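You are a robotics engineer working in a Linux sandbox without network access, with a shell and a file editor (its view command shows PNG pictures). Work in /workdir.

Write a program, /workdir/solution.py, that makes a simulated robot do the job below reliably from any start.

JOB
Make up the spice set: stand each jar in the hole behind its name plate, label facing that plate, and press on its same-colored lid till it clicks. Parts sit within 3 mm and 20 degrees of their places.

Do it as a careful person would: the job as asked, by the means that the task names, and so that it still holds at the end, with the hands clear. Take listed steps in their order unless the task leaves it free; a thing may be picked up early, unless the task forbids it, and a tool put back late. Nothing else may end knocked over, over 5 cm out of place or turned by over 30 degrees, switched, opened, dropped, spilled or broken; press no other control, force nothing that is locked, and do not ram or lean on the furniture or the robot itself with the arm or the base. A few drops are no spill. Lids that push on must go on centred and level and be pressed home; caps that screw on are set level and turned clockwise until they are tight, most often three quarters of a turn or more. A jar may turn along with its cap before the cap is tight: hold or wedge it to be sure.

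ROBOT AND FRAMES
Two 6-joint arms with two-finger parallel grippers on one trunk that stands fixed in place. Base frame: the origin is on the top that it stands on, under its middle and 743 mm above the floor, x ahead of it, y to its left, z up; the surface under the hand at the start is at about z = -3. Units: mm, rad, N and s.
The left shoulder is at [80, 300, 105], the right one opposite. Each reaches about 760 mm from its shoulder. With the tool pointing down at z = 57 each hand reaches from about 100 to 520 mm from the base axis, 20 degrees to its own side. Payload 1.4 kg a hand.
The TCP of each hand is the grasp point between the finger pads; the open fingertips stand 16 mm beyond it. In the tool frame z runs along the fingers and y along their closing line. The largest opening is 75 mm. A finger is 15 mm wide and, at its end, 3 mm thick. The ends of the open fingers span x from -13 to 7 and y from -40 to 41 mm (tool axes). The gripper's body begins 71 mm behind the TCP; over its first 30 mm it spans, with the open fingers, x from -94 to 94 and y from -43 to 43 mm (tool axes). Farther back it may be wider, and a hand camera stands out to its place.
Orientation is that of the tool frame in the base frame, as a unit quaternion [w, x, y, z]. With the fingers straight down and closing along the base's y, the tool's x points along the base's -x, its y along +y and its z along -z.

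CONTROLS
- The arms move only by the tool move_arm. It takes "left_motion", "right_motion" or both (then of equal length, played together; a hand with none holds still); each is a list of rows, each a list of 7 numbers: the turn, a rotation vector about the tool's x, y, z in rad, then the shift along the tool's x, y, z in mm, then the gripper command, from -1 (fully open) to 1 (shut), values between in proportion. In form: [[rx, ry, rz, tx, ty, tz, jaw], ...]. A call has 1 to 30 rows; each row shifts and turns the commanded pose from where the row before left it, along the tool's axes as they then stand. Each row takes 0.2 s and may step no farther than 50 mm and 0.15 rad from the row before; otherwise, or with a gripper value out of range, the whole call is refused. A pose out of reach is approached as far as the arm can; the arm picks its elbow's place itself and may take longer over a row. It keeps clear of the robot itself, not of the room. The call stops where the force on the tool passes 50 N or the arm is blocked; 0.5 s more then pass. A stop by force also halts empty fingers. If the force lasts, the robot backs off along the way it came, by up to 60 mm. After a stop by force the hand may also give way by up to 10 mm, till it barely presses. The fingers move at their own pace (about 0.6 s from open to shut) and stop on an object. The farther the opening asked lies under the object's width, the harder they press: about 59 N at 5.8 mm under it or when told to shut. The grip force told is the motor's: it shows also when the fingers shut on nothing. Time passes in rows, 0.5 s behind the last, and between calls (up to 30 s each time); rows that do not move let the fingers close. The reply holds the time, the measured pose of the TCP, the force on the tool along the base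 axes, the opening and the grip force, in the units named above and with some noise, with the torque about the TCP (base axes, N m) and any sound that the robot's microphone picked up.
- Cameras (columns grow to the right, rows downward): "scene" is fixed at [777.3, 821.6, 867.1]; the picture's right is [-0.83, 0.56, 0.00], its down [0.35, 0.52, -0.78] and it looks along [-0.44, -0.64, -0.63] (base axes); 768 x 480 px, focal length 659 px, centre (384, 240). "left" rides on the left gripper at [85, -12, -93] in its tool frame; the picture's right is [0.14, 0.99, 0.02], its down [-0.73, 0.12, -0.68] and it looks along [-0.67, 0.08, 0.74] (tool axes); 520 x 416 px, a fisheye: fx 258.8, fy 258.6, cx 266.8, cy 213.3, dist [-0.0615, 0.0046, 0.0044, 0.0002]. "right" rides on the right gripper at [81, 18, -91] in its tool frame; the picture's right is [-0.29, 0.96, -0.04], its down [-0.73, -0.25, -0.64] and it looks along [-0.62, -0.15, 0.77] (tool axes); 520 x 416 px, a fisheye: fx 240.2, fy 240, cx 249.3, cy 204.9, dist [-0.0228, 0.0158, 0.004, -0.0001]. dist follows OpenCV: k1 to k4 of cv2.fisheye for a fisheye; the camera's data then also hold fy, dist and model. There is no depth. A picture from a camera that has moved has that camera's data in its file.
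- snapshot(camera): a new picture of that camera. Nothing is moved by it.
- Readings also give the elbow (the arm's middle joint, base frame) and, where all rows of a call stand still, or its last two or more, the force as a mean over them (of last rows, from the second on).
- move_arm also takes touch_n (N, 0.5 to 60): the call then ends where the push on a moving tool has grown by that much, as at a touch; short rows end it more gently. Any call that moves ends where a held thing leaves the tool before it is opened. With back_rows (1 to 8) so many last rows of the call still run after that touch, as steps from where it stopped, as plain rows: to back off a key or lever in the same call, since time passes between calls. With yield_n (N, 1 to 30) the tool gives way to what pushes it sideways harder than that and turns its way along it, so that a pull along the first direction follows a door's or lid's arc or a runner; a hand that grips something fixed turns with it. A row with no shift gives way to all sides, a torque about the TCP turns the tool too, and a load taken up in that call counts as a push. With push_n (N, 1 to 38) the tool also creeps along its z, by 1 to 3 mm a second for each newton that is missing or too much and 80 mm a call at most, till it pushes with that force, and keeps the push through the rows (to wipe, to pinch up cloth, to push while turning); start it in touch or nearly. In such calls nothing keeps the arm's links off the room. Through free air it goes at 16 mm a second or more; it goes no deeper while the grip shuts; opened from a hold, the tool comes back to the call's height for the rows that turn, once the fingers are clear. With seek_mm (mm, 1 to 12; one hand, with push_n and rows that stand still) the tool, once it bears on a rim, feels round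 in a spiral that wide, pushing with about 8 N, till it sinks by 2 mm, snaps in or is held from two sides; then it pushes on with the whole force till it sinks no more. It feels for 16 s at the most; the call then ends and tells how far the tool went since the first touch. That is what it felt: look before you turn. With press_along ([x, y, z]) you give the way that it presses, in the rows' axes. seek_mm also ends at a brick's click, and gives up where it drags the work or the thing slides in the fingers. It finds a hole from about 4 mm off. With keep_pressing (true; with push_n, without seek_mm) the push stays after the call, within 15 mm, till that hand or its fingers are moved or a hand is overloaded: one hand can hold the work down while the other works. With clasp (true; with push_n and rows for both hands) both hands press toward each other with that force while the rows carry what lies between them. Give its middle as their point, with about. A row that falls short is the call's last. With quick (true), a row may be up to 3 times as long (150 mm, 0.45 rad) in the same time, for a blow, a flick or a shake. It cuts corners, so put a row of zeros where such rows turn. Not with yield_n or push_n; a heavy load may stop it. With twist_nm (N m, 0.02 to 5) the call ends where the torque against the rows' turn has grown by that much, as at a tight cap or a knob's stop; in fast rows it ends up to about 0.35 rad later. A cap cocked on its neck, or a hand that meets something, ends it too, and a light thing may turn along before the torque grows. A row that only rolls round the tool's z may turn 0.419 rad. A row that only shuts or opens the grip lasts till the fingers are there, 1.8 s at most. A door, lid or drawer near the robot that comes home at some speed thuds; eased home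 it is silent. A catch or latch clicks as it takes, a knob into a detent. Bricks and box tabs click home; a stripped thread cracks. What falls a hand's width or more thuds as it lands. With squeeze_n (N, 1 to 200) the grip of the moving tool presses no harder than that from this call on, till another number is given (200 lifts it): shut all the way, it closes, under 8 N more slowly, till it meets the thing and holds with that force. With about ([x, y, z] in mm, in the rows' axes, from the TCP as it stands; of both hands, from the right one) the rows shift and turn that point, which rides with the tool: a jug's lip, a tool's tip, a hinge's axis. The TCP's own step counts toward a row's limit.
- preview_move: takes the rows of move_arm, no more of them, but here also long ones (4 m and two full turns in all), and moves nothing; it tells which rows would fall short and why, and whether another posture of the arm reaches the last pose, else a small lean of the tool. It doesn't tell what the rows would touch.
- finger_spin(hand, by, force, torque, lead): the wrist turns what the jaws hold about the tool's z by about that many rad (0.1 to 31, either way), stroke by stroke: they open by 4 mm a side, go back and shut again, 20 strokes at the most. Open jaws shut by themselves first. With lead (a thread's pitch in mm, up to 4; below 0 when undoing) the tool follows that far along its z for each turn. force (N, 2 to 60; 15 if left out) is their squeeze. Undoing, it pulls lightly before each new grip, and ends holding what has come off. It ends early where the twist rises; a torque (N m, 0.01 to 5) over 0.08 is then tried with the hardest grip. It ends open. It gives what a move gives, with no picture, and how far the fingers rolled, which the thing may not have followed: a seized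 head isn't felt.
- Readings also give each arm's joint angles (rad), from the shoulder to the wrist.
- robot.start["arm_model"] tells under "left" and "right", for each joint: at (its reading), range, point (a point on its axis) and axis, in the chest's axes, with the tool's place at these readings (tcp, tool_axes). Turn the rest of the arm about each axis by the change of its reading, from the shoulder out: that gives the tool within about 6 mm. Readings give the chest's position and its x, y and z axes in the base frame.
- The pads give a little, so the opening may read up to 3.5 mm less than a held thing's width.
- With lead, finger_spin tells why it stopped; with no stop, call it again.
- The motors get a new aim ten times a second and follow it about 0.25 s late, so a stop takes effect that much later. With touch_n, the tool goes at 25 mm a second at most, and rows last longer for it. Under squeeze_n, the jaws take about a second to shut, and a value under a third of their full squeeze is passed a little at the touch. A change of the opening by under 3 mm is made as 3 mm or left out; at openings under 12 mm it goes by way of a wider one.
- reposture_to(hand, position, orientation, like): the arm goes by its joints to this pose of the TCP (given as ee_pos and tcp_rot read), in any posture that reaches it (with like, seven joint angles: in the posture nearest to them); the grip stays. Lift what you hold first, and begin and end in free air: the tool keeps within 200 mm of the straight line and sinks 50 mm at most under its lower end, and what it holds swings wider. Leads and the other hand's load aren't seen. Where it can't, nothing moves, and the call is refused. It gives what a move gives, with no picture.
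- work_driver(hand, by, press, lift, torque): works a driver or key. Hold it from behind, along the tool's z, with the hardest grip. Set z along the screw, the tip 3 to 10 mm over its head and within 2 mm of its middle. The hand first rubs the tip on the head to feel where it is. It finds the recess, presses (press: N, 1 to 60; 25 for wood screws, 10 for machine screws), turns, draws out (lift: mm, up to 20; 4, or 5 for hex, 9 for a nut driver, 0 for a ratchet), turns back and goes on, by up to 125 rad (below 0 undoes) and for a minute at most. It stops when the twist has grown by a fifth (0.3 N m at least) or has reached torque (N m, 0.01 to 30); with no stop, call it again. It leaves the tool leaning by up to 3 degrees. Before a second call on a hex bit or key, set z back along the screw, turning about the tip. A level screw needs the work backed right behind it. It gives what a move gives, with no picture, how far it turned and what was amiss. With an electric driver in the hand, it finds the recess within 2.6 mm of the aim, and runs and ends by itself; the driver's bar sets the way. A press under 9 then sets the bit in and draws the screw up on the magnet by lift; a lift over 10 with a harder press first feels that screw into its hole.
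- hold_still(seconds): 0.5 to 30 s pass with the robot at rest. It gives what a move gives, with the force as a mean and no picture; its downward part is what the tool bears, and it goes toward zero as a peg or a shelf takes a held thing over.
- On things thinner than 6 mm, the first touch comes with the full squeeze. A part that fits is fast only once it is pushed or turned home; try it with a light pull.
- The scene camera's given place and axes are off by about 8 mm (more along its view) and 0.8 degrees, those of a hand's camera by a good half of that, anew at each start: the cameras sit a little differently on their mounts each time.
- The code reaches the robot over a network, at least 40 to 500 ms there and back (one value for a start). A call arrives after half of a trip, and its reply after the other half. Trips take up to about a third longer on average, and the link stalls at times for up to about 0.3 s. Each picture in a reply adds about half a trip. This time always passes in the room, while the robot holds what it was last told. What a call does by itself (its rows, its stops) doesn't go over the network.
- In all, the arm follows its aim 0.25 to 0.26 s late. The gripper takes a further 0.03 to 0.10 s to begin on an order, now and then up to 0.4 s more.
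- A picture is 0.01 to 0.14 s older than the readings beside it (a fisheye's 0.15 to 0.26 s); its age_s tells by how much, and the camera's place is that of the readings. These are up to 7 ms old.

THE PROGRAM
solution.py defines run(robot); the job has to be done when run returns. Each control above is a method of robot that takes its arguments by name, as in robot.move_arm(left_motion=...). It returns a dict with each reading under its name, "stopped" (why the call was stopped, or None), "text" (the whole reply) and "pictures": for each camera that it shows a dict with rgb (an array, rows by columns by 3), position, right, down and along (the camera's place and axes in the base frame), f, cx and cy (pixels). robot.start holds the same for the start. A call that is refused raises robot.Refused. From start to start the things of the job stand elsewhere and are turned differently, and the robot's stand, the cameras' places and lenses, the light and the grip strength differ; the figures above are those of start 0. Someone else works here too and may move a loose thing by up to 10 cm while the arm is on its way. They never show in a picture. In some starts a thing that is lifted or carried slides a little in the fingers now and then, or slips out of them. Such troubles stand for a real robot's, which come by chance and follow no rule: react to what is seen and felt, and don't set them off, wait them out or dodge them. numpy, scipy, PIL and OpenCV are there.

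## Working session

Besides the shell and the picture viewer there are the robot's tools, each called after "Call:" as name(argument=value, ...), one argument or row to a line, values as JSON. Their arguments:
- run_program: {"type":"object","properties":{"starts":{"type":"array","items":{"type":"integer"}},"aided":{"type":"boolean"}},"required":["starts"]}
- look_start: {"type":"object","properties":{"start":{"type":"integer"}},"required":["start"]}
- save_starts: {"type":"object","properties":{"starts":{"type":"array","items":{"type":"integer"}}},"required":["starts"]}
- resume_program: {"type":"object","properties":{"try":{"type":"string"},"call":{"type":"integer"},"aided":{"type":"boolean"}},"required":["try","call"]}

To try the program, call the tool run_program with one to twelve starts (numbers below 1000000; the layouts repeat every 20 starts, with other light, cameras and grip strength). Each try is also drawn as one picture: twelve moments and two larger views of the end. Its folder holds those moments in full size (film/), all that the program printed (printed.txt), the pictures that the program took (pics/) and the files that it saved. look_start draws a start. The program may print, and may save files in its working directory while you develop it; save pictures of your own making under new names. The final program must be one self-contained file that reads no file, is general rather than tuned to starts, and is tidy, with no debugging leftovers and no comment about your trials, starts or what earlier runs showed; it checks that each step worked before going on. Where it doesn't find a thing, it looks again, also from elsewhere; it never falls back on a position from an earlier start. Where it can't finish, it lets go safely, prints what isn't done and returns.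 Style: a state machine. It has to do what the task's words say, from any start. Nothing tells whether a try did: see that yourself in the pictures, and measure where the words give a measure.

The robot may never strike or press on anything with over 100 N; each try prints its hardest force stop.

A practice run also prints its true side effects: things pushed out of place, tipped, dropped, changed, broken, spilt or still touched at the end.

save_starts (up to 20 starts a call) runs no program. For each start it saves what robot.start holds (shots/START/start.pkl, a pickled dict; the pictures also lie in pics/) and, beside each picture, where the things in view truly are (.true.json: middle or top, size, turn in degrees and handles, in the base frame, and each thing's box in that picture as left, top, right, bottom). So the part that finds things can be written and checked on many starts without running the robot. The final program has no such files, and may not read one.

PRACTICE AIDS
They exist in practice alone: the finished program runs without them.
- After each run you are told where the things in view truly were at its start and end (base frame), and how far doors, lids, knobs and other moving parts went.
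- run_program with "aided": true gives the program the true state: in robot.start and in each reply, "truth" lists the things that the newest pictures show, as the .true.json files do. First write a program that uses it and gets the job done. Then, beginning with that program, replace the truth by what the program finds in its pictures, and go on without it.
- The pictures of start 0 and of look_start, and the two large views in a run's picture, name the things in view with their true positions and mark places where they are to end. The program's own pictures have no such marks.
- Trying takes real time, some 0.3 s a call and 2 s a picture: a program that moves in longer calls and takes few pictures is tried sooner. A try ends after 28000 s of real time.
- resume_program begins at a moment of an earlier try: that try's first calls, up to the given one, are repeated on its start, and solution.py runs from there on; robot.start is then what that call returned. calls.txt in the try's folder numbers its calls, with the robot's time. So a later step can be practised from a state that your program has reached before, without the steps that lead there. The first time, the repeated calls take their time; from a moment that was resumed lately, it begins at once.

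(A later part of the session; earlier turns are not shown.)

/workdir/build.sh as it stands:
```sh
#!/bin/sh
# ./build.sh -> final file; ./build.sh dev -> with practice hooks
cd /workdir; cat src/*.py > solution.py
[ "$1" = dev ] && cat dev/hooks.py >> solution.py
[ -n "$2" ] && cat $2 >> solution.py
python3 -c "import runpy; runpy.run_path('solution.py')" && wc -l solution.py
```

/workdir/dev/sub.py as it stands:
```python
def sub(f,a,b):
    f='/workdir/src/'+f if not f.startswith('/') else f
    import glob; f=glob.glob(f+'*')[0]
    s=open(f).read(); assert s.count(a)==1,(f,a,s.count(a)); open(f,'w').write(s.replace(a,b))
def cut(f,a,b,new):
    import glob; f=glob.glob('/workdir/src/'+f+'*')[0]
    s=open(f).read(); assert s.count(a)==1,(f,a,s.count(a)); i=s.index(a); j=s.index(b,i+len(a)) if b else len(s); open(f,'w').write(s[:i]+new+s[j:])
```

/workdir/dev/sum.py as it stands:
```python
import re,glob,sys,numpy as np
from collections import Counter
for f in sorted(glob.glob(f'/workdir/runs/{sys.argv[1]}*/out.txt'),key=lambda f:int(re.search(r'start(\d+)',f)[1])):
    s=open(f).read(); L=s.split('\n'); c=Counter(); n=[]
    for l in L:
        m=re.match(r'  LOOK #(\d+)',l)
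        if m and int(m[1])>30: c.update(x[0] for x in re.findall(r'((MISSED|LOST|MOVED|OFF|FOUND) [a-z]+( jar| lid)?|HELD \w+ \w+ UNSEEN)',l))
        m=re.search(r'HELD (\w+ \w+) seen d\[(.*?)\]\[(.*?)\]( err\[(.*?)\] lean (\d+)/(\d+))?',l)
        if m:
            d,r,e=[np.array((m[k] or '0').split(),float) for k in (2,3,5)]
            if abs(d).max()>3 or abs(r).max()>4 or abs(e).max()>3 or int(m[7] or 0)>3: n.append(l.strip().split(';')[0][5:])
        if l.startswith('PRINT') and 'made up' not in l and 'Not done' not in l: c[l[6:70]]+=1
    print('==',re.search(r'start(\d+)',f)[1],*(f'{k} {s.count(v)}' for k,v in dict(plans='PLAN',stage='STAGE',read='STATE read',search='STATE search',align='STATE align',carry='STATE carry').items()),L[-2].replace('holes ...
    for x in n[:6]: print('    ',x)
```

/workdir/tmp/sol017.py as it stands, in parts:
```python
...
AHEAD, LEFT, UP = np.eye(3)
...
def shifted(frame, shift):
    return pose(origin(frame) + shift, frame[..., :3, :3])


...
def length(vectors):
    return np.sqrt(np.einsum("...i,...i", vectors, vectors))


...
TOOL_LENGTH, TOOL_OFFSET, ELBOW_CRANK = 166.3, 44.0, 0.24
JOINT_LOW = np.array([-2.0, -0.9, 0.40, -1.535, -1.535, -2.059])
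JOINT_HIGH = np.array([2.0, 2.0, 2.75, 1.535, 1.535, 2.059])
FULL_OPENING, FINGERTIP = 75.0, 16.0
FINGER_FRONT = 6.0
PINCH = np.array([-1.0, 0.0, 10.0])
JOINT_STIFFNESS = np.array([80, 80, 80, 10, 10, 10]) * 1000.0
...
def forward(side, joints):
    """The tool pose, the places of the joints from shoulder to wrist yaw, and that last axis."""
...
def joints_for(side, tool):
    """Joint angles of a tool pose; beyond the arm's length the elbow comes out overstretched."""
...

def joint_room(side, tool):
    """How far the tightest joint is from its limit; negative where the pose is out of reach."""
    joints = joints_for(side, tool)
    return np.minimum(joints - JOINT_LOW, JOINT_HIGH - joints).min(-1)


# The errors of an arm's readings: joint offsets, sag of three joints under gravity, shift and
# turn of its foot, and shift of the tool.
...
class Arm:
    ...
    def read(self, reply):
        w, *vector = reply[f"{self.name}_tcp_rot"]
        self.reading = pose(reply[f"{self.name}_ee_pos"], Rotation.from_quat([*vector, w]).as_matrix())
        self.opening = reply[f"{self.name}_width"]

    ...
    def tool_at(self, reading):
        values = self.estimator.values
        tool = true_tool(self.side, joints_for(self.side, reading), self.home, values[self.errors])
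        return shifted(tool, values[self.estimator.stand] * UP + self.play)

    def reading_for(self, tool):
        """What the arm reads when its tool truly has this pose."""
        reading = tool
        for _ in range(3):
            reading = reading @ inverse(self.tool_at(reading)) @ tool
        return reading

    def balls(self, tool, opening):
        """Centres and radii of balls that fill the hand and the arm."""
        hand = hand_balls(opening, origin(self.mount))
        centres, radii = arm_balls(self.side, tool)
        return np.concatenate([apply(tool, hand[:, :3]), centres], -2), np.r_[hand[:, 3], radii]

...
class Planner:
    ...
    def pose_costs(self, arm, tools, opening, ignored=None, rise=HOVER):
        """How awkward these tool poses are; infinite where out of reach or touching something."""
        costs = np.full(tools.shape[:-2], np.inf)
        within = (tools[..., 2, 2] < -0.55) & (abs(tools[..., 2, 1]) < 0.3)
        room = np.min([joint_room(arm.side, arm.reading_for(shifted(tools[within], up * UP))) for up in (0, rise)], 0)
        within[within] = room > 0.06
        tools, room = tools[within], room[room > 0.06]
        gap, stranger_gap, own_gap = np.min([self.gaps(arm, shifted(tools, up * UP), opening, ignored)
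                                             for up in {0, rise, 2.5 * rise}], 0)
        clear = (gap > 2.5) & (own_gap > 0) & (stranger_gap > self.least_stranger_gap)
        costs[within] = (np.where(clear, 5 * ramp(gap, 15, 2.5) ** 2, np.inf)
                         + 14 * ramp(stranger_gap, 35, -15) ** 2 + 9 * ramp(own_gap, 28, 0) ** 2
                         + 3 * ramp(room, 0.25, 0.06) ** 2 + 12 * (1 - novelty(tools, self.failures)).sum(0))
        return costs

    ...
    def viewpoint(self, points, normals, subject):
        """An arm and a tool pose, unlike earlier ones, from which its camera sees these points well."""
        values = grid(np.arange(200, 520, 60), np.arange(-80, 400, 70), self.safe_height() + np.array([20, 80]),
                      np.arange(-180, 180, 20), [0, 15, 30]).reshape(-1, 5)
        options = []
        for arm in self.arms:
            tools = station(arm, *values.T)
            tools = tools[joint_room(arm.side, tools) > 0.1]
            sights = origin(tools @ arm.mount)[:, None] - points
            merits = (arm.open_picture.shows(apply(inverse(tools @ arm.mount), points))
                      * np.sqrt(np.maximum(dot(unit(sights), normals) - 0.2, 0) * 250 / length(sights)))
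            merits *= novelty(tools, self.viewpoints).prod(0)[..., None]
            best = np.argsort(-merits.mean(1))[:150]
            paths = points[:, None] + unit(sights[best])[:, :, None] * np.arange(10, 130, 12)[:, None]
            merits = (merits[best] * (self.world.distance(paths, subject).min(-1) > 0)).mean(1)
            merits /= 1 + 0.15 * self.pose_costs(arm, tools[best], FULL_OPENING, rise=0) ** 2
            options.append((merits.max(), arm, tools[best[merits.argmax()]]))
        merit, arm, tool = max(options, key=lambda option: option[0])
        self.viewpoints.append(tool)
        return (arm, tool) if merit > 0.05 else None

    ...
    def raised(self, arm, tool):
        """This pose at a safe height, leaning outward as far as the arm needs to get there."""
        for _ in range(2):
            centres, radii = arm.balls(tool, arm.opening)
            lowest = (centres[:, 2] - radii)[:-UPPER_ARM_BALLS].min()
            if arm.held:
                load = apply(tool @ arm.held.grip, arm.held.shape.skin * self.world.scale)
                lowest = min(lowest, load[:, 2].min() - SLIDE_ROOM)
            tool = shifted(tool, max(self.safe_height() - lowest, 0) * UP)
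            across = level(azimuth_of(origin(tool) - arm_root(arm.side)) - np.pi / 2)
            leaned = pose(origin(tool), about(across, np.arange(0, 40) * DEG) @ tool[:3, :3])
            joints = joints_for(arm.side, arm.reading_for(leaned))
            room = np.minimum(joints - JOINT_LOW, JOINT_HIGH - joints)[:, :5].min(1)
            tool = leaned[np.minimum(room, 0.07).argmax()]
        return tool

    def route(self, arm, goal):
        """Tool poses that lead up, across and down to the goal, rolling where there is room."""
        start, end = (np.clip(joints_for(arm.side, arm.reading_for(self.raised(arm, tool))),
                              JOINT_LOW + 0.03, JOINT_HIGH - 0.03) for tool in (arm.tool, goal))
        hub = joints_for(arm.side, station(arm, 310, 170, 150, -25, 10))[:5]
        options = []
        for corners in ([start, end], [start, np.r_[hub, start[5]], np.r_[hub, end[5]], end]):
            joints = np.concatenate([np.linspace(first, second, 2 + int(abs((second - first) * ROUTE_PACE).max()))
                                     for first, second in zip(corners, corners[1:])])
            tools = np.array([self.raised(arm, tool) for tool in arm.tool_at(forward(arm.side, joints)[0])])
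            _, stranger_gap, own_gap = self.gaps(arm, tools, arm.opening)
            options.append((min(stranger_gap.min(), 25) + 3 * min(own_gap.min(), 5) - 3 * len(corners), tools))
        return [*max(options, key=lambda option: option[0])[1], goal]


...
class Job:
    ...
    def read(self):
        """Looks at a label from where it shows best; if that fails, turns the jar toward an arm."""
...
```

```bash
cd /workdir && python3 - <<'EOF'
exec(open('dev/sub.py').read())
cut('02','def joint_room(side, tool):',"# The errors of an arm's readings",'')
sub('07','''    def balls(self, tool, opening):
''','''    def joint_rooms(self, tool):
        """How far each joint is from its limit at this true pose, which must itself be within arm's length."""
        joints = joints_for(self.side, self.reading_for(tool))
        rooms = np.minimum(joints - JOINT_LOW, JOINT_HIGH - joints)
        rooms[..., 2] = np.minimum(rooms[..., 2], joints_for(self.side, tool)[..., 2] - STRETCHED_ELBOW)
        return rooms

    def balls(self, tool, opening):
''')
sub('02','FULL_OPENING, FINGERTIP = 75.0, 16.0\nFINGER_FRONT = 6.0\n','STRETCHED_ELBOW = ELBOW_CRANK + 0.11\nFULL_OPENING, FINGER_FRONT = 75.0, 6.0\n')
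sub('08','room = np.min([joint_room(arm.side, arm.reading_for(shifted(tools[within], up * UP))) for up in (0, rise)], 0)','room = np.min([arm.joint_rooms(shifted(tools[within], up * UP)) for up in (0, rise)], (0, 2))')
sub('08','tools = tools[joint_room(arm.side, tools) > 0.1]','tools = tools[arm.joint_rooms(tools).min(1) > 0.1]')
sub('08','''            joints = joints_for(arm.side, arm.reading_for(leaned))
            room = np.minimum(joints - JOINT_LOW, JOINT_HIGH - joints)[:, :5].min(1)
            tool = leaned[np.minimum(room, 0.07).argmax()]
        return tool
''','''            tool = leaned[np.minimum(arm.joint_rooms(leaned)[:, :5].min(1), 0.07).argmax()]
        joints = np.clip(joints_for(arm.side, arm.reading_for(tool)), JOINT_LOW + 0.03, JOINT_HIGH - 0.03)
        return arm.tool_at(forward(arm.side, joints)[0])
''')
sub('08','''        start, end = (np.clip(joints_for(arm.side, arm.reading_for(self.raised(arm, tool))),
                              JOINT_LOW + 0.03, JOINT_HIGH - 0.03) for tool in (arm.tool, goal))
''','''        start, end = (joints_for(arm.side, arm.reading_for(self.raised(arm, tool))) for tool in (arm.tool, goal))
''')
EOF
grep -n "FINGERTIP\|joint_room\b" src/*; cat src/06_print.py; cat dev/drop.py; ./build.sh dev
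```

```text
# --------------------------------------------------------------------------------------------
# The names on plates and labels
# --------------------------------------------------------------------------------------------

INK_CELL = RADIUS * 1.5 * DEG
BAND_AZIMUTHS = wrapped(np.arange(0, 360, 1.5) * DEG)
BAND_NORMALS = level(BAND_AZIMUTHS)
BAND_POINTS = RADIUS * BAND_NORMALS + np.arange(BAND_HIGH - 2, BAND_LOW + 2, -INK_CELL)[:, None, None] * UP
PLATE_POINTS = grid(np.arange(15, -16, -1) * INK_CELL, np.arange(-54, 55) * INK_CELL, [0])[:, :, 0, [1, 0, 2]]
LABEL_SIZE = 0.63
WORD_COLUMNS = 61


class Print:
    """The ink on a paper surface, gathered from the sharpest pictures of each part of it."""

    def __init__(self, points, normals):
        self.points, self.normals = points, normals
        self.total, self.weight = np.zeros((2,) + points.shape[:2])

    @property
    def ink(self):
        return (self.total / np.maximum(self.weight, 1e-12)).astype(np.float32)

    @property
    def sharpness(self):
        """For each column, the pixels to the millimetre with which it has been seen."""
        return self.weight.mean(0) ** (1 / 6)

    def gather(self, picture, sighting, visible):
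        points = apply(sighting.relative, self.points * sighting.scale)
        pixels = picture.pixels(points)
        colours = picture.sample(pixels)
        grey = colours.mean(-1)
        paper = ndimage.gaussian_filter1d(ndimage.grey_closing(grey.max(0), 7), 2)
        down, across = np.gradient(pixels, INK_CELL, axis=(0, 1))
        area = abs(down[..., 0] * across[..., 1] - down[..., 1] * across[..., 0])
        facing = -dot(unit(points), turn(sighting.relative, self.normals))
        shown = visible(points[::6].reshape(-1, 3)).reshape(-1, points.shape[1]).all(0)
        shown &= (facing.min(0) > 0.25) & (picture.likeness("white", colours).max(0) > 0.5)
        weight = (area / np.hypot(length(down), length(across))) ** 6 * shown
        self.total += weight * (1 - grey / np.maximum(paper, 1))
        self.weight += weight


def word_on_band(plate):
    """A plate's name as it would be printed round a jar, facing along the jar's x."""
    rows = (np.arange(20) - 10.7) / LABEL_SIZE + PLATE_POINTS.shape[0] // 2
    columns = BAND_AZIMUTHS * RADIUS / INK_CELL / LABEL_SIZE + PLATE_POINTS.shape[1] // 2
    word = ndimage.map_coordinates(np.pad(plate.ink[1:-1, 3:-3], ((1,), (3,))),
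                                   np.meshgrid(rows, columns, indexing="ij"), order=1)
    return ndimage.gaussian_filter(word, (1.6, 1.0), mode=("constant", "wrap"))


def correlations(ink, words, trust):
    """How well each word fits the ink on a band, for each turn of it."""
    def slide(layer, patterns):
        return np.fft.irfft(np.fft.rfft(layer * trust) * np.fft.rfft(patterns).conj()).sum(-2)

    energy = (slide(np.ones_like(ink), words ** 2) + 0.3) * ((trust * ink ** 2).sum() + 0.3)
    return slide(ink, words) / np.sqrt(energy)


@dataclass
class Reading:
    """Which way a label faces in its jar's frame, how surely, and how well each plate's name fits."""
    facing: float
    certainty: float
    fits: np.ndarray


def read_label(label, plates):
    ink = label.ink[7:-7] - np.r_[label.ink[2:6], label.ink[-6:-2]].mean(0)
    words = np.array([word_on_band(plate) for plate in plates])
    trust = ramp(label.sharpness, 0.12, 0.6) ** 2
    overall = correlations(ink, words, trust).max(0)
    if overall.max() < 0.3:
        unseen = ndimage.uniform_filter1d(label.sharpness, WORD_COLUMNS, mode="wrap").argmin()
        return Reading(BAND_AZIMUTHS[unseen], 0.0, np.zeros(len(plates)))
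    facing = BAND_AZIMUTHS[overall.argmax()]
    away = abs(wrapped(BAND_AZIMUTHS - facing))

    def strokes(layer):
        return layer - ndimage.gaussian_filter1d(layer, 4, mode="wrap")

    letters = correlations(strokes(ink), strokes(words), trust * (away < 55 * DEG))
    return Reading(facing, overall.max(), letters[:, away < 5 * DEG].max(1))



# practice-only: opens the fingers during some carries, to exercise the recovery
_get=_Rec.__getattr__
def _dropper(s,n):
    real=_get(s,n)
    if n!='move_arm': return real
    def call(**k):
        job=_G['job']; arm=job.arm; D=s.__dict__
        if 'rng' not in D:
            s.rng=np.random.default_rng(int(abs(sum(s.start['left_ee_pos']))*10)+_SEED); s.todo={'jar':sorted(s.rng.integers(0,230,_NJ)),'lid':sorted(s.rng.integers(0,200,_NL))}; s.rows=Counter()
        (key,rows),=k.items()
        if arm.held and _G.get('state') in('carry','align'):
            kind=arm.held.shape.noun; before=s.rows[kind]; s.rows[kind]+=len(rows)
            if s.todo[kind] and s.todo[kind][0]<s.rows[kind]:
                i=max(s.todo[kind].pop(0)-before,0); jaw=1-2*min(arm.opening+12,75)/75
                _log('DROP',arm.held,'in',_G['state'],'row',i,'of',len(rows))
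                i=min(i,20); rep=dict(real(**{key:rows[:i]+[r[:6]+[jaw] for r in rows[i:i+2]]+[[0]*6+[jaw]]*3+[[0,0,0,0,0,-16*(_G['state']=='align'),jaw]]*3+[[0]*6+[1]]*2}))
                rep['stopped']='the held thing left the tool'; return rep
        return real(**k)
    return call
_Rec.__getattr__=_dropper
_SEED,_NJ,_NL=0,1,2
2162 solution.py
```

```bash
cd /workdir && python3 - <<'EOF'
exec(open('dev/sub.py').read())
sub('08','''        joints = np.clip(joints_for(arm.side, arm.reading_for(tool)), JOINT_LOW + 0.03, JOINT_HIGH - 0.03)
''','''        joints = joints_for(arm.side, arm.reading_for(tool))
        joints[5] = np.clip(joints[5], JOINT_LOW[5] + 0.03, JOINT_HIGH[5] - 0.03)
''')
EOF
./build.sh dev dev/drop.py
```

```text
2185 solution.py
```

Call:
run_program(
  starts=[28,29,30,32,33,34,42,51],
  aided=true,
)

```text
start 28: the program ran to its end; ended at 934 s after 438 calls; force stops 0; side effects: none; picture: runs/018_start28/film.png
truly, at the start (base frame, mm): wooden spice rack middle [370.0, 10.0, 10.0], turned 170.0 degrees; basil jar middle [526.0, 114.0, 24.0], turned -125.0 degrees; chili jar middle [392.0, 355.0, 24.0], turned -85.0 degrees; curry jar middle [484.0, 294.0, 24.0], turned -85.0 degrees; sage jar middle [248.0, 169.0, 24.0], turned -139.0 degrees; clove jar middle [384.0, 165.0, 24.0], turned 97.0 degrees; mace jar middle [413.0, 223.0, 24.0], turned -105.0 degrees; green jar lid middle [144.0, -129.0, 9.0], turned 159.0 degrees; red jar lid middle [461.0, -327.0, 9.0], turned 103.0 degrees; yellow jar lid middle [366.0, -225.0, 9.0], turned 70.0 degrees; blue jar lid middle [296.0, -393.0, 9.0], turned 68.0 degrees; black jar lid middle [285.0, -153.0, 9.0], turned 44.0 degrees; pink jar lid middle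 [455.0, -236.0, 9.0], turned 72.0 degrees; yellow peg light middle [427.0, 427.0, 20.0], turned 81.0 degrees; red peg light middle [387.0, 434.0, 20.0], turned 81.0 degrees; red peg light middle [346.0, 440.0, 20.0], turned 81.0 degrees
truly, at the end (base frame, mm): wooden spice rack middle [370.0, 10.0, 10.0], turned 170.0 degrees; basil jar middle [430.0, -53.0, 37.0], turned 171.0 degrees; chili jar middle [360.0, -41.0, 37.0], turned 169.0 degrees; curry jar middle [291.0, -26.0, 37.0], turned 171.0 degrees; sage jar middle [443.0, 28.0, 37.0], turned 169.0 degrees; clove jar middle [375.0, 40.0, 37.0], turned 172.0 degrees; mace jar middle [306.0, 52.0, 37.0], turned 171.0 degrees; green jar lid middle [430.0, -53.0, 73.0], turned 76.0 degrees; red jar lid middle [360.0, -41.0, 73.0], turned -115.0 degrees; yellow jar lid middle [291.0, -26.0, 73.0], turned 105.0 degrees; blue jar lid middle [443.0, 28.0, 73.0], turned 46.0 degrees; black jar lid middle [375.0, 40.0, 73.0], turned -13.0 degrees; pink jar lid middle [306.0, 52.0, 73.0], turned 98.0 degrees; red peg light middle [346.0, 440.0, 20.0], turned 81.0 degrees; red peg light middle [387.0, 434.0, 20.0], turned 81.0 degrees; red peg light middle [352.0, 478.0, 20.0], turned 81.0 degrees
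The spice set is made up.

start 29: the program ran to its end; ended at 1122 s after 483 calls; force stops 0; side effects: none; picture: runs/018_start29/film.png
truly, at the start (base frame, mm): wooden spice rack middle [176.0, -41.0, 6.0], turned -89.0 degrees; basil jar middle [329.0, 183.0, 21.0], turned 65.0 degrees; chili jar middle [154.0, 213.0, 21.0], turned -52.0 degrees; curry jar middle [417.0, 231.0, 21.0], turned -2.0 degrees; sage jar middle [369.0, 5.0, 21.0], turned -114.0 degrees; clove jar middle [477.0, 102.0, 21.0], turned -60.0 degrees; mace jar middle [240.0, 141.0, 21.0], turned -66.0 degrees; green jar lid middle [194.0, -274.0, 5.0], turned 118.0 degrees; red jar lid middle [539.0, -294.0, 5.0], turned 108.0 degrees; yellow jar lid middle [481.0, -90.0, 5.0], turned 46.0 degrees; blue jar lid middle [344.0, -290.0, 5.0], turned 112.0 degrees; black jar lid middle [432.0, -216.0, 5.0], turned 110.0 degrees; pink jar lid middle [534.0, -183.0, 5.0], turned 112.0 degrees; white bulb middle [280.0, 520.0, 19.0], turned 87.0 degrees; yellow peg light middle [233.0, 485.0, 14.0], turned 87.0 degrees; yellow peg light middle [235.0, 523.0, 14.0], turned 87.0 degrees
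truly, at the end (base frame, mm): wooden spice rack middle [175.0, -41.0, 6.0], turned -89.0 degrees; basil jar middle [228.0, 36.0, 35.0], turned -88.0 degrees; chili jar middle [230.0, -40.0, 35.0], turned -89.0 degrees; curry jar middle [232.0, -115.0, 35.0], turned -89.0 degrees; sage jar middle [141.0, 34.0, 35.0], turned -89.0 degrees; clove jar middle [142.0, -42.0, 35.0], turned -89.0 degrees; mace jar middle [144.0, -117.0, 35.0], turned -89.0 degrees; green jar lid middle [228.0, 36.0, 74.0], turned -24.0 degrees; red jar lid middle [230.0, -40.0, 74.0], turned -46.0 degrees; yellow jar lid middle [232.0, -115.0, 74.0], turned -41.0 degrees; blue jar lid middle [141.0, 34.0, 74.0], turned 107.0 degrees; black jar lid middle [142.0, -42.0, 74.0], turned 18.0 degrees; pink jar lid middle [144.0, -117.0, 74.0], turned 159.0 degrees; yellow peg light middle [233.0, 485.0, 14.0], turned 87.0 degrees; red peg light middle [194.0, 488.0, 14.0], turned 87.0 degrees; white bulb middle [280.0, 520.0, 19.0], turned 87.0 degrees
The spice set is made up.

start 30: the program ran to its end; ended at 635 s after 320 calls; force stops 0; side effects: none; picture: runs/018_start30/film.png
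truly, at the start (base frame, mm): wooden spice rack middle [445.0, 25.0, 14.0], turned 9.0 degrees; basil jar middle [424.0, 163.0, 30.0], turned -69.0 degrees; chili jar middle [176.0, 364.0, 30.0], turned 83.0 degrees; curry jar middle [265.0, 270.0, 30.0], turned -97.0 degrees; sage jar middle [164.0, 118.0, 30.0], turned -83.0 degrees; clove jar middle [257.0, 138.0, 30.0], turned -80.0 degrees; mace jar middle [193.0, 237.0, 30.0], turned -76.0 degrees; green jar lid middle [352.0, -230.0, 13.0], turned 115.0 degrees; red jar lid middle [561.0, -284.0, 13.0], turned 107.0 degrees; yellow jar lid middle [456.0, -141.0, 13.0], turned 84.0 degrees; blue jar lid middle [260.0, -295.0, 13.0], turned 125.0 degrees; black jar lid middle [280.0, -160.0, 13.0], turned -65.0 degrees; pink jar lid middle [418.0, -215.0, 13.0], turned 24.0 degrees; red peg light middle [188.0, 489.0, 22.0], turned 140.0 degrees; yellow peg light middle [215.0, 521.0, 22.0], turned 140.0 degrees; yellow peg light middle [184.0, 546.0, 22.0], turned 140.0 degrees
truly, at the end (base frame, mm): wooden spice rack middle [445.0, 25.0, 14.0], turned 9.0 degrees; basil jar middle [356.0, 69.0, 45.0], turned 9.0 degrees; chili jar middle [437.0, 83.0, 45.0], turned 10.0 degrees; curry jar middle [517.0, 96.0, 45.0], turned 6.0 degrees; sage jar middle [370.0, -22.0, 45.0], turned 8.0 degrees; clove jar middle [451.0, -11.0, 45.0], turned 9.0 degrees; mace jar middle [530.0, 2.0, 45.0], turned 0.0 degrees; green jar lid middle [356.0, 69.0, 87.0], turned 100.0 degrees; red jar lid middle [437.0, 83.0, 87.0], turned -147.0 degrees; yellow jar lid middle [517.0, 96.0, 87.0], turned 119.0 degrees; blue jar lid middle [370.0, -22.0, 87.0], turned -134.0 degrees; black jar lid middle [451.0, -11.0,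 87.0], turned -106.0 degrees; pink jar lid middle [530.0, 2.0, 87.0], turned -12.0 degrees; red peg light middle [188.0, 489.0, 22.0], turned 140.0 degrees; yellow peg light middle [215.0, 521.0, 22.0], turned 140.0 degrees; red peg light middle [132.0, 482.0, 22.0], turned 140.0 degrees
The spice set is made up.

start 32: the program ran to its end; ended at 822 s after 376 calls; force stops 0; side effects: none; picture: runs/018_start32/film.png
truly, at the start (base frame, mm): wooden spice rack middle [406.0, -49.0, 7.0], turned 15.0 degrees; basil jar middle [508.0, 158.0, 22.0], turned -75.0 degrees; chili jar middle [312.0, 292.0, 22.0], turned -126.0 degrees; curry jar middle [405.0, 222.0, 22.0], turned -31.0 degrees; sage jar middle [179.0, 40.0, 22.0], turned -2.0 degrees; clove jar middle [343.0, 134.0, 22.0], turned -52.0 degrees; mace jar middle [244.0, 180.0, 22.0], turned -68.0 degrees; green jar lid middle [189.0, -293.0, 6.0], turned -53.0 degrees; red jar lid middle [333.0, -307.0, 6.0], turned 47.0 degrees; yellow jar lid middle [425.0, -201.0, 6.0], turned -140.0 degrees; blue jar lid middle [319.0, -373.0, 6.0], turned 100.0 degrees; black jar lid middle [168.0, -127.0, 6.0], turned 119.0 degrees; pink jar lid middle [419.0, -293.0, 6.0], turned 107.0 degrees; red peg light middle [365.0, 413.0, 17.0], turned 114.0 degrees; red peg light middle [325.0, 395.0, 17.0], turned 114.0 degrees; yellow peg light middle [404.0, 431.0, 17.0], turned 114.0 degrees
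truly, at the end (base frame, mm): wooden spice rack middle [406.0, -49.0, 7.0], turned 15.0 degrees; basil jar middle [315.0, -13.0, 37.0], turned 14.0 degrees; chili jar middle [392.0, 6.0, 37.0], turned 14.0 degrees; curry jar middle [468.0, 26.0, 37.0], turned 15.0 degrees; sage jar middle [340.0, -101.0, 37.0], turned 14.0 degrees; clove jar middle [415.0, -83.0, 37.0], turned 13.0 degrees; mace jar middle [491.0, -61.0, 37.0], turned 13.0 degrees; green jar lid middle [315.0, -13.0, 77.0], turned -66.0 degrees; red jar lid middle [392.0, 6.0, 77.0], turned -4.0 degrees; yellow jar lid middle [468.0, 26.0, 77.0], turned -96.0 degrees; blue jar lid middle [340.0, -101.0, 77.0], turned -124.0 degrees; black jar lid middle [415.0, -83.0, 77.0], turned 54.0 degrees; pink jar lid middle [491.0, -61.0, 77.0], turned 60.0 degrees; red peg light middle [325.0, 395.0, 17.0], turned 114.0 degrees; red peg light middle [365.0, 413.0, 17.0], turned 114.0 degrees; yellow peg light middle [348.0, 450.0, 17.0], turned 114.0 degrees
The spice set is made up.

start 33: the program ran to its end; ended at 900 s after 437 calls; force stops 0; side effects: none; picture: runs/018_start33/film.png
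truly, at the start (base frame, mm): wooden spice rack middle [360.0, -9.0, 6.0], turned 178.0 degrees; basil jar middle [442.0, 201.0, 21.0], turned -24.0 degrees; chili jar middle [231.0, 314.0, 21.0], turned -90.0 degrees; curry jar middle [404.0, 302.0, 21.0], turned -138.0 degrees; sage jar middle [239.0, 151.0, 21.0], turned -102.0 degrees; clove jar middle [307.0, 152.0, 21.0], turned -51.0 degrees; mace jar middle [344.0, 279.0, 21.0], turned -66.0 degrees; green jar lid middle [201.0, -184.0, 5.0], turned 76.0 degrees; red jar lid middle [517.0, -313.0, 5.0], turned 66.0 degrees; yellow jar lid middle [476.0, -185.0, 5.0], turned 58.0 degrees; blue jar lid middle [284.0, -364.0, 5.0], turned -152.0 degrees; black jar lid middle [292.0, -223.0, 5.0], turned 94.0 degrees; pink jar lid middle [262.0, -299.0, 5.0], turned 72.0 degrees; yellow peg light middle [414.0, 460.0, 18.0], turned 74.0 degrees; red peg light middle [371.0, 473.0, 18.0], turned 74.0 degrees; polka dot tree ornament middle [593.0, 346.0, 68.0], turned 136.0 degrees
truly, at the end (base frame, mm): wooden spice rack middle [360.0, -9.0, 6.0], turned 178.0 degrees; basil jar middle [433.0, -67.0, 35.0], turned -177.0 degrees; chili jar middle [358.0, -64.0, 35.0], turned -180.0 degrees; curry jar middle [283.0, -63.0, 35.0], turned 178.0 degrees; sage jar middle [436.0, 22.0, 35.0], turned 178.0 degrees; clove jar middle [361.0, 23.0, 35.0], turned 178.0 degrees; mace jar middle [285.0, 26.0, 35.0], turned 177.0 degrees; green jar lid middle [433.0, -67.0, 74.0], turned 0.0 degrees; red jar lid middle [358.0, -64.0, 74.0], turned -2.0 degrees; yellow jar lid middle [283.0, -63.0, 74.0], turned 74.0 degrees; blue jar lid middle [436.0, 22.0, 74.0], turned -161.0 degrees; black jar lid middle [361.0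, 23.0, 74.0], turned 94.0 degrees; pink jar lid middle [285.0, 26.0, 74.0], turned -94.0 degrees; red peg light middle [328.0, 485.0, 18.0], turned 74.0 degrees; red peg light middle [371.0, 473.0, 18.0], turned 74.0 degrees; yellow peg light middle [414.0, 460.0, 18.0], turned 74.0 degrees
The spice set is made up.

start 34: the program ran to its end; ended at 723 s after 327 calls; force stops 0; side effects: none; picture: runs/018_start34/film.png
truly, at the start (base frame, mm): wooden spice rack middle [387.0, -47.0, 16.0], turned 8.0 degrees; basil jar middle [471.0, 162.0, 32.0], turned -58.0 degrees; chili jar middle [409.0, 210.0, 32.0], turned -113.0 degrees; curry jar middle [367.0, 313.0, 32.0], turned -127.0 degrees; sage jar middle [197.0, 133.0, 32.0], turned -136.0 degrees; clove jar middle [372.0, 117.0, 32.0], turned -44.0 degrees; mace jar middle [329.0, 220.0, 32.0], turned -111.0 degrees; green jar lid middle [132.0, -205.0, 15.0], turned 82.0 degrees; red jar lid middle [226.0, -300.0, 15.0], turned 108.0 degrees; yellow jar lid middle [385.0, -224.0, 15.0], turned -105.0 degrees; blue jar lid middle [224.0, -399.0, 15.0], turned -42.0 degrees; black jar lid middle [191.0, -104.0, 15.0], turned 75.0 degrees; pink jar lid middle [477.0, -239.0, 15.0], turned 122.0 degrees; white bulb middle [347.0, 511.0, 32.0], turned 43.0 degrees; yellow peg light middle [282.0, 520.0, 27.0], turned 43.0 degrees; yellow peg light middle [313.0, 548.0, 27.0], turned 43.0 degrees
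truly, at the end (base frame, mm): wooden spice rack middle [387.0, -47.0, 16.0], turned 8.0 degrees; basil jar middle [302.0, -2.0, 46.0], turned 7.0 degrees; chili jar middle [379.0, 9.0, 46.0], turned 9.0 degrees; curry jar middle [457.0, 20.0, 46.0], turned 9.0 degrees; sage jar middle [315.0, -93.0, 46.0], turned 10.0 degrees; clove jar middle [393.0, -82.0, 46.0], turned 8.0 degrees; mace jar middle [471.0, -70.0, 46.0], turned 8.0 degrees; green jar lid middle [302.0, -2.0, 87.0], turned 10.0 degrees; red jar lid middle [379.0, 9.0, 87.0], turned -120.0 degrees; yellow jar lid middle [457.0, 20.0, 87.0], turned -79.0 degrees; blue jar lid middle [315.0, -93.0, 87.0], turned -78.0 degrees; black jar lid middle [393.0, -82.0, 87.0], turned 128.0 degrees; pink jar lid middle [471.0, -70.0, 87.0], turned 102.0 degrees; white bulb middle [347.0, 511.0, 32.0], turned 43.0 degrees; drilled wooden block middle [333.0, 589.0, 9.0], turned -137.0 degrees; stoneware mixing bowl middle [341.0, -754.0, 207.0], turned 71.0 degrees
The spice set is made up.

start 42: the program ran to its end; ended at 1052 s after 495 calls; force stops 0; side effects: none; picture: runs/018_start42/film.png
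truly, at the start (base frame, mm): wooden spice rack middle [500.0, -24.0, 14.0], turned 21.0 degrees; basil jar middle [377.0, 247.0, 30.0], turned 16.0 degrees; chili jar middle [288.0, 223.0, 30.0], turned -87.0 degrees; curry jar middle [468.0, 252.0, 30.0], turned -115.0 degrees; sage jar middle [158.0, 41.0, 30.0], turned 67.0 degrees; clove jar middle [298.0, 98.0, 30.0], turned 69.0 degrees; mace jar middle [188.0, 194.0, 30.0], turned -82.0 degrees; green jar lid middle [242.0, -285.0, 13.0], turned 105.0 degrees; red jar lid middle [532.0, -333.0, 13.0], turned 123.0 degrees; yellow jar lid middle [400.0, -199.0, 13.0], turned 134.0 degrees; blue jar lid middle [387.0, -386.0, 13.0], turned 90.0 degrees; black jar lid middle [340.0, -92.0, 13.0], turned 117.0 degrees; pink jar lid middle [410.0, -265.0, 13.0], turned 60.0 degrees; kraft paper roll middle [472.0, 474.0, 122.0], turned 151.0 degrees; red peg light middle [258.0, 440.0, 24.0], turned 159.0 degrees; red peg light middle [274.0, 482.0, 24.0], turned 159.0 degrees
truly, at the end (base frame, mm): wooden spice rack middle [500.0, -24.0, 14.0], turned 21.0 degrees; basil jar middle [401.0, 0.0, 45.0], turned 22.0 degrees; chili jar middle [478.0, 32.0, 45.0], turned 18.0 degrees; curry jar middle [555.0, 60.0, 45.0], turned 21.0 degrees; sage jar middle [436.0, -87.0, 45.0], turned 21.0 degrees; clove jar middle [514.0, -58.0, 45.0], turned 22.0 degrees; mace jar middle [590.0, -27.0, 45.0], turned 18.0 degrees; green jar lid middle [401.0, 0.0, 87.0], turned 50.0 degrees; red jar lid middle [478.0, 32.0, 87.0], turned 141.0 degrees; yellow jar lid middle [555.0, 60.0, 87.0], turned 110.0 degrees; blue jar lid middle [436.0, -87.0, 87.0], turned 44.0 degrees; black jar lid middle [514.0, -58.0, 87.0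], turned 58.0 degrees; pink jar lid middle [590.0, -27.0, 87.0], turned 154.0 degrees; red peg light middle [258.0, 440.0, 24.0], turned 159.0 degrees; red peg light middle [217.0, 456.0, 24.0], turned 159.0 degrees; red peg light middle [274.0, 482.0, 24.0], turned 159.0 degrees
The spice set is made up.

start 51: the program ran to its end; ended at 925 s after 478 calls; force stops 0; side effects: none; picture: runs/018_start51/film.png
truly, at the start (base frame, mm): wooden spice rack middle [386.0, -27.0, 13.0], turned -108.0 degrees; basil jar middle [460.0, 225.0, 28.0], turned 3.0 degrees; chili jar middle [280.0, 371.0, 28.0], turned -123.0 degrees; curry jar middle [416.0, 321.0, 28.0], turned -78.0 degrees; sage jar middle [267.0, 200.0, 28.0], turned -102.0 degrees; clove jar middle [415.0, 157.0, 28.0], turned -70.0 degrees; mace jar middle [340.0, 188.0, 28.0], turned -91.0 degrees; green jar lid middle [170.0, -240.0, 12.0], turned 56.0 degrees; red jar lid middle [427.0, -249.0, 12.0], turned -52.0 degrees; yellow jar lid middle [334.0, -183.0, 12.0], turned 149.0 degrees; blue jar lid middle [157.0, -306.0, 12.0], turned 96.0 degrees; black jar lid middle [146.0, -6.0, 12.0], turned 57.0 degrees; pink jar lid middle [357.0, -256.0, 12.0], turned 89.0 degrees; red peg light middle [458.0, 464.0, 22.0], turned 131.0 degrees; red peg light middle [432.0, 495.0, 22.0], turned 131.0 degrees; red peg light middle [491.0, 492.0, 22.0], turned 131.0 degrees
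truly, at the end (base frame, mm): wooden spice rack middle [386.0, -27.0, 13.0], turned -108.0 degrees; basil jar middle [465.0, 32.0, 43.0], turned -108.0 degrees; chili jar middle [442.0, -45.0, 43.0], turned -108.0 degrees; curry jar middle [418.0, -121.0, 43.0], turned -107.0 degrees; sage jar middle [377.0, 60.0, 43.0], turned -109.0 degrees; clove jar middle [353.0, -18.0, 43.0], turned -109.0 degrees; mace jar middle [329.0, -93.0, 43.0], turned -105.0 degrees; green jar lid middle [465.0, 32.0, 85.0], turned -36.0 degrees; red jar lid middle [442.0, -45.0, 85.0], turned 43.0 degrees; yellow jar lid middle [418.0, -121.0, 85.0], turned 131.0 degrees; blue jar lid middle [377.0, 60.0, 85.0], turned 21.0 degrees; black jar lid middle [353.0, -18.0, 85.0], turned 68.0 degrees; pink jar lid middle [329.0, -93.0, 85.0], turned 75.0 degrees; tall mug middle [165.0, 506.0, 51.0], turned -118.0 degrees; red peg light middle [458.0, 464.0, 22.0], turned 131.0 degrees; red peg light middle [432.0, 495.0, 22.0], turned 131.0 degrees
align: the arm fell short
carry: the arm fell short
recover: the arm fell short
carry: the arm fell short
carry: the arm fell short
carry: the arm fell short
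carry: the arm fell short
carry: the arm fell short
carry: the arm fell short
carry: the arm fell short
carry: the arm fell short
The spice set is made up.
```

```bash
cd /workdir && grep -c DROP runs/018*/out.txt | tr '\n' ' '; python3 dev/sum.py 018 | cut -c1-260; grep -m1 -B22 -A32 "PRINT align: the arm fell short" runs/018_start51/out.txt | sed 's/hand out of reach, approached as far as the arm can//; s/(1 is at the shoulder)//g' | cut -c1-200
```

```text
runs/018_start28/out.txt:3 runs/018_start29/out.txt:3 runs/018_start30/out.txt:2 runs/018_start32/out.txt:3 runs/018_start33/out.txt:3 runs/018_start34/out.txt:3 runs/018_start42/out.txt:3 runs/018_start51/out.txt:3 == 28 plans 17 stage 2 read 1 search 28 align 14 carry 17 0.923 cpu 135 MB 354 {'carry: the held thing left the tool': 3, 'The green jar slipped out of the fingers.': 1, 'FOUND green jar': 1, 'The red lid slipped out of the fingers.': 2, 'FOUND red lid': 9, 'L
     #357 right n=1 HELD red lid seen d[-0.1 0.2 -0.1][-0.1 -0.0 -0.2] err[0.2 0.2 0.0] lean 126/131
     #381 right n=1 HELD red lid seen d[0.3 0.1 -0.6][0.0 0.1 0.1] err[-0.4 -0.5 0.2] lean 45/46
== 29 plans 18 stage 3 read 2 search 38 align 14 carry 17 0.995 cpu 183 MB 375 {'carry: the held thing left the tool': 3, 'The yellow jar slipped out of the fingers.': 1, 'FOUND yellow jar': 1, 'The red lid slipped out of the fingers.': 1, 'FOUND red lid': 1, 
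     #382 left n=4 HELD black lid seen d[-0.4 0.3 -0.7][0.2 0.5 -0.3] err[1.5 -0.5 -1.2] lean 125/125
== 30 plans 15 stage 1 read 3 search 4 align 13 carry 15 1.071 cpu 73 MB 309 {'carry: the held thing left the tool': 2, 'The green jar slipped out of the fingers.': 1, 'FOUND green jar': 1, 'The pink lid slipped out of the fingers.': 1, 'FOUND pink lid': 1}
== 32 plans 16 stage 1 read 2 search 10 align 15 carry 16 1.031 cpu 92 MB 335 {'carry: the held thing left the tool': 1, 'The green jar slipped out of the fingers.': 1, 'FOUND green jar': 1, 'MISSED black jar': 1, 'align: the held thing left the tool': 2, 'The
     #362 right n=6 HELD blue lid seen d[0.9 0.3 0.0][-0.2 -1.2 0.0] err[-1.2 -1.4 2.2] lean 1/5
== 33 plans 19 stage 3 read 5 search 9 align 17 carry 19 0.990 cpu 109 MB 322 {'carry: the held thing left the tool': 1, 'The green jar slipped out of the fingers.': 1, 'FOUND green jar': 1, 'carry: stopped in row 5 (left hand): the held thing left the too': 1
     #125 left n=3 HELD red jar seen d[0.1 0.1 0.1][0.1 -0.5 0.2] err[0.9 -0.7 -0.1] lean 15/15
== 34 plans 16 stage 1 read 0 search 6 align 13 carry 16 1.036 cpu 74 MB 310 {'carry: the held thing left the tool': 3, 'The blue jar slipped out of the fingers.': 1, 'FOUND blue jar': 1, 'The yellow lid slipped out of the fingers.': 1, 'FOUND yellow lid': 1, 
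== 42 plans 19 stage 4 read 3 search 26 align 16 carry 18 1.078 cpu 128 MB 339 {'carry: the held thing left the tool': 2, 'The pink jar slipped out of the fingers.': 1, 'FOUND pink jar': 1, 'MISSED black jar': 1, 'align: the held thing left the tool': 1, 'The 
     #412 left n=7 HELD red lid seen d[0.6 0.2 -0.3][-0.1 1.2 0.1] err[0.5 -0.8 0.9] lean 2/4
== 51 plans 20 stage 1 read 3 search 9 align 17 carry 29 1.059 cpu 111 MB 314 {'align: the arm fell short': 1, 'align: the held thing left the tool': 1, 'The yellow jar slipped out of the fingers.': 1, 'FOUND yellow jar': 1, 'MOVED pink jar': 1, 'carry: stoppe
     #44 left n=4 HELD yellow jar seen d[19.2 -0.3 13.8][0.5 -0.3 -0.3] err[-0.2 0.0 1.1] lean 1/1
    #35 l 3 rows t82 [410.5 320.2 85.2] F [1 -0 0] w 64.0 
    #36 l 3 rows t84 [410.4 320.5 85.2] F [-1 -0 0] w 64.0 
    #37 l 3 rows t85 [410.8 320.2 85.8] F [-0 -0 -1] w 64.0 
STATE grip #37 t85 
    #38 l 6 rows t87 [410.6 321.0 53.7] F [-2 0 -0] w 64.0 
    #39 l 3 rows t88 [410.5 320.8 49.1] F [0 -0 1] w 64.0 
    #40 l 2 rows t89 [410.5 320.9 49.2] F [0 0 0] w 45.5 
    #41 l 6 rows t91 [406.1 320.5 71.0] F [-0 0 -2] w 45.1 
STATE carry #41 t91 
    #42 l 30 rows t98 [410.1 -120.0 107.4] F [3 -4 -0] w 45.1 
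    #43 l 1 rows t99 [410.1 -119.9 107.0] F [2 -2 1] w 45.1 
STATE align #43 t99 
  LOOK #44 left n=4 HELD yellow jar seen d[19.2 -0.3 13.8][0.5 -0.3 -0.3] err[-0.2 0.0 1.1] lean 1/1
    #45 l 4 rows t101 [417.5 -127.1 105.6] F [-0 0 -2] w 45.1 
    #46 l 3 rows t102 [417.5 -127.1 105.6] F [-1 1 -1] w 45.1  left : row 1 (row 1: the arm can't take that pose from this posture; short by 4.0 mm and 0.0 rad)
    #47 l 3 rows t103 [418.4 -126.8 105.4] F [-1 1 -2] w 45.1  left : row 1 (row 1: the arm can't take that pose from this posture; short by 3.0 mm and 0.0 rad)
    #48 l 3 rows t104 [418.5 -126.9 105.9] F [0 -0 -2] w 45.1 
    #49 l 3 rows t105 [418.5 -126.9 105.9] F [0 -2 -2] w 45.1  left : row 1 (row 1: the arm can't take that pose from this posture; short by 3.0 mm and 0.0 rad)
  LOOK #50 left n=4 HELD yellow jar seen d[0.3 -0.0 -0.5][-0.0 -0.2 0.0] err[-1.1 0.1 1.0] lean 1/1
    #51 l 3 rows t107 [418.4 -126.9 105.5] F [0 -0 -2] w 45.1  left : row 1 (row 1: the arm can't take that pose from this posture; short by 9.0 mm and 0.035 rad)
    #52 l 3 rows t108 [419.5 -127.5 102.9] F [-0 0 -2] w 45.1  left : row 1 (row 1: the arm can't take that pose from this posture; short by 9.0 mm and 0.035 rad)
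    #53 l 3 rows t108 [419.7 -126.9 103.6] F [1 -1 -2] w 45.1  left : row 1 (row 1: the arm can't take that pose from this posture; short by 6.0 mm and 0.035 rad)
PRINT align: the arm fell short
STATE recover #53 t108 
    #54 l 3 rows t110 [419.7 -126.9 103.1] F [-0 -0 -2] w 45.1 
    #55 l 9 rows t112 [417.7 -124.2 161.3] F [4 -6 -0] w 45.1 
STATE carry #55 t112 
    #56 l 23 rows t118 [245.4 -189.4 108.1] F [0 -0 -2] w 45.1 
STATE align #56 t118 
  LOOK #57 left n=6 HELD yellow jar seen d[-0.1 0.0 0.5][0.1 0.3 -0.0] err[0.4 1.9 0.5] lean 1/1
    #58 l 5 rows t120 [242.7 -192.3 80.7] F [0 0 -2] w 45.1 
    #59 l 3 rows t122 [240.7 -191.6 76.0] F [1 -1 -2] w 45.1 
    #60 l 3 rows t123 [240.5 -192.5 79.1] F [2 -2 -2] w 45.1 
    #61 l 3 rows t124 [239.3 -191.9 79.6] F [1 -0 -3] w 45.1 
DROP yellow jar in align row 0 of 3
    #62 l 10 rows t128 [248.4 -172.0 132.9] F [0 -1 -0] w 0.0 
PRINT align: the held thing left the tool
STATE recover #62 t128 
    #63 l 3 rows t129 [248.4 -172.0 132.9] F [0 -2 0] w 0.0 
PRINT The yellow jar slipped out of the fingers.
    #64 l 2 rows t130 [248.4 -172.1 132.7] F [0 -1 0] w 18.1 
    #65 l 3 rows t131 [248.4 -172.1 132.7] F [1 -0 -0] w 18.1 
STATE choose #65 t131 
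STATE search #65 t131 yellow jar
    #66 l 30 rows t139 [263.1 318.8 158.2] F [1 0 0] w 18.1 
    #67 r 15 rows t143 [259.2 -120.9 102.9] F [0 -0 0] w 75.0 
  LOOK #68 right n=7 FOUND yellow jar [242 -177 0]err[1.0 0.7 0.8] lean 0/0
STATE choose #68 t143 
STATE search #68 t143 yellow jar
    #69 r 18 rows t149 [253.1 -116.7 99.3] F [-0 0 0] w 75.0 
  LOOK #70 right n=7 
STATE choose #70 t149 
  PLAN yellow jar right from [242 -178 -0] lean 0>0 tilt 10>10 az -60 to [418 -121 15] az 22 final cost 5.1 cpu 0.2
STATE approach #70 t149 
    #71 r 2 rows t151 [252.9 -116.4 99.3] F [0 -0 0] w 65.0 
```

```bash
cd /workdir && grep -m1 -B18 -A66 "PRINT carry: the arm fell short" runs/018_start51/out.txt | grep -v "^PRINT\|STATE recover" | sed 's/hand out of reach, approached as far as the arm can//; s/(1 is at the shoulder)//g' | cut -c1-170
```

```text
    #239 l 2 rows t469 [378.2 54.8 61.3] F [1 0 0] w 65.0 
    #240 l 8 rows t471 [380.5 53.9 114.2] F [-2 0 -1] w 65.0 
  LOOK #241 left n=9 
STATE choose #241 t471 
  PLAN green lid right from [170 -239 -0] lean 0>0 tilt 30>30 az 110 to [467 32 74] az 59 final cost 10.5 cpu 1.3
STATE approach #241 t471 
    #242 l 28 rows t480 [263.3 317.4 158.7] F [0 -1 0] w 65.0 
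    #243 r 2 rows t481 [263.1 -322.2 160.3] F [-0 -1 0] w 34.9 
    #244 r 24 rows t487 [170.5 -244.9 59.6] F [0 -0 0] w 34.9 
  LOOK #245 right n=8 
    #246 r 3 rows t489 [169.0 -245.7 53.1] F [0 0 0] w 34.9 
STATE grip #246 t489 
    #247 r 4 rows t490 [168.1 -246.2 34.1] F [-0 0 -0] w 34.9 
    #248 r 3 rows t492 [169.2 -245.6 34.0] F [-1 1 -0] w 34.9 
    #249 r 2 rows t493 [169.2 -245.7 34.0] F [-0 -0 2] w 17.9 
    #250 r 5 rows t495 [168.7 -245.6 61.8] F [-2 -1 -2] w 17.9 
STATE carry #250 t495 
    #251 r 27 rows t496 [170.6 -247.3 118.7] F [0 -0 -0] w 17.9  right : row 3 (row 3: joint 4 at its end ; short by 27.0 mm and 0.052 rad)
    #252 r 3 rows t498 [170.6 -247.3 118.7] F [1 1 -0] w 17.9 
    #253 r 5 rows t498 [171.6 -246.5 121.0] F [0 -1 0] w 17.9  right : row 1 (row 1: joint 4 at its end ; short by 8.0 mm and 0.017 rad)
    #254 r 3 rows t500 [171.6 -246.5 121.0] F [-1 -1 -1] w 17.9 
    #255 r 5 rows t500 [171.5 -245.3 124.0] F [0 -1 -1] w 17.9  right : row 1 (row 1: joint 4 at its end ; short by 6.0 mm and 0.017 rad)
STATE carry #255 t500 
    #256 r 12 rows t502 [171.9 -244.2 126.0] F [1 -2 1] w 17.9  right : row 1 (row 1: joint 4 at its end ; short by 10.0 mm and 0.017 rad)
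    #257 r 3 rows t503 [171.7 -244.2 126.1] F [0 -1 -1] w 17.9 
    #258 r 5 rows t504 [172.7 -242.9 129.6] F [-1 -1 -1] w 17.9  right : row 1 (row 1: joint 4 at its end ; short by 5.0 mm and 0.0 rad)
STATE carry #258 t504 
    #259 r 18 rows t505 [173.6 -241.9 132.9] F [0 -1 -1] w 17.9  right : row 1 (row 1: joint 4 at its end ; short by 5.0 mm and 0.017 rad)
    #260 r 3 rows t506 [173.6 -241.9 132.8] F [0 -1 -1] w 17.9 
    #261 r 4 rows t507 [174.1 -241.5 136.4] F [0 1 1] w 17.9  right : row 1 (row 1: joint 4 at its end ; short by 6.0 mm and 0.017 rad)
STATE carry #261 t507 
    #262 r 30 rows t515 [313.7 -174.3 141.3] F [-0 -0 0] w 17.9 
    #263 r 30 rows t521 [265.3 -321.5 138.1] F [3 2 1] w 17.9 
    #264 r 5 rows t523 [261.1 -322.1 59.0] F [-0 0 1] w 17.9 
STATE align #264 t523 
  LOOK #265 right n=2 HELD green lid seen d[0.7 0.1 -0.8][0.1 -2.4 -0.1] err[-0.2 1.0 0.4] lean 3/1
    #266 r 4 rows t526 [261.9 -327.5 44.6] F [-0 0 -0] w 17.9 
    #267 r 3 rows t527 [262.2 -327.7 42.1] F [0 1 -1] w 17.9 
  MISS align green lid [-0.2 -0.8 5.7] lean 0.2
STATE lower #267 t527 
    #268 r 4 rows t529 [263.9 -328.0 36.6] F [0 1 3] w 17.9 
  MISS lower green lid [2.0 -1.3 -0.1] lean 0.5
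STATE release #268 t529 
    #269 r 2 rows t530 [263.2 -328.1 35.2] F [0 -0 1] w 34.9 
    #270 r 5 rows t532 [262.7 -327.5 58.4] F [0 -1 -1] w 34.9 
  LOOK #271 right n=2 
STATE choose #271 t532 
  PLAN green lid right from [262 -331 0] lean 0>0 tilt 30>30 az -90 to [467 32 74] az 19 final cost 6.6 cpu 0.1
STATE approach #271 t532 
    #272 r 7 rows t535 [264.9 -324.1 61.3] F [1 -0 1] w 34.9 
  LOOK #273 right n=2 
    #274 r 3 rows t538 [263.6 -325.0 53.7] F [-1 -0 0] w 34.9 
STATE grip #274 t538 
    #275 r 4 rows t539 [265.3 -326.1 38.1] F [-0 0 1] w 34.9 
    #276 r 3 rows t541 [263.6 -326.1 36.2] F [0 -1 0] w 34.9 
    #277 r 3 rows t542 [263.7 -324.5 35.4] F [0 1 -0] w 34.9 
    #278 r 2 rows t543 [263.6 -324.8 35.3] F [-0 -0 1] w 17.9 
    #279 r 5 rows t545 [264.0 -325.2 62.5] F [1 0 -0] w 17.9 
STATE carry #279 t545 
DROP green lid in carry row 1 of 23
    #280 r 11 rows t548 [265.4 -325.4 142.3] F [0 1 -0] w 0.0 
    #281 r 3 rows t549 [265.4 -325.4 142.3] F [0 -0 -1] w 0.0 
    #282 r 2 rows t551 [265.5 -325.4 142.4] F [0 -0 0] w 18.1 
    #283 r 3 rows t552 [265.5 -325.4 142.4] F [-1 -1 -1] w 18.1 
STATE choose #283 t552 
STATE search #283 t552 green lid
    #284 r 12 rows t556 [259.6 -349.5 119.1] F [0 -0 1] w 18.1 
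    #285 r 2 rows t557 [259.9 -349.3 119.0] F [-0 1 -0] w 74.9 
  LOOK #286 right n=2 FOUND green lid [269 -329 -0]err[0.1 0.6 -0.1] lean 0/0
STATE choose #286 t557 
STATE search #286 t557 green lid
    #287 r 30 rows t566 [227.9 -302.7 117.4] F [-2 0 -2] w 74.9 
    #288 r 22 rows t571 [260.3 -265.7 119.8] F [0 0 -0] w 74.9 
  LOOK #289 right n=8 
```

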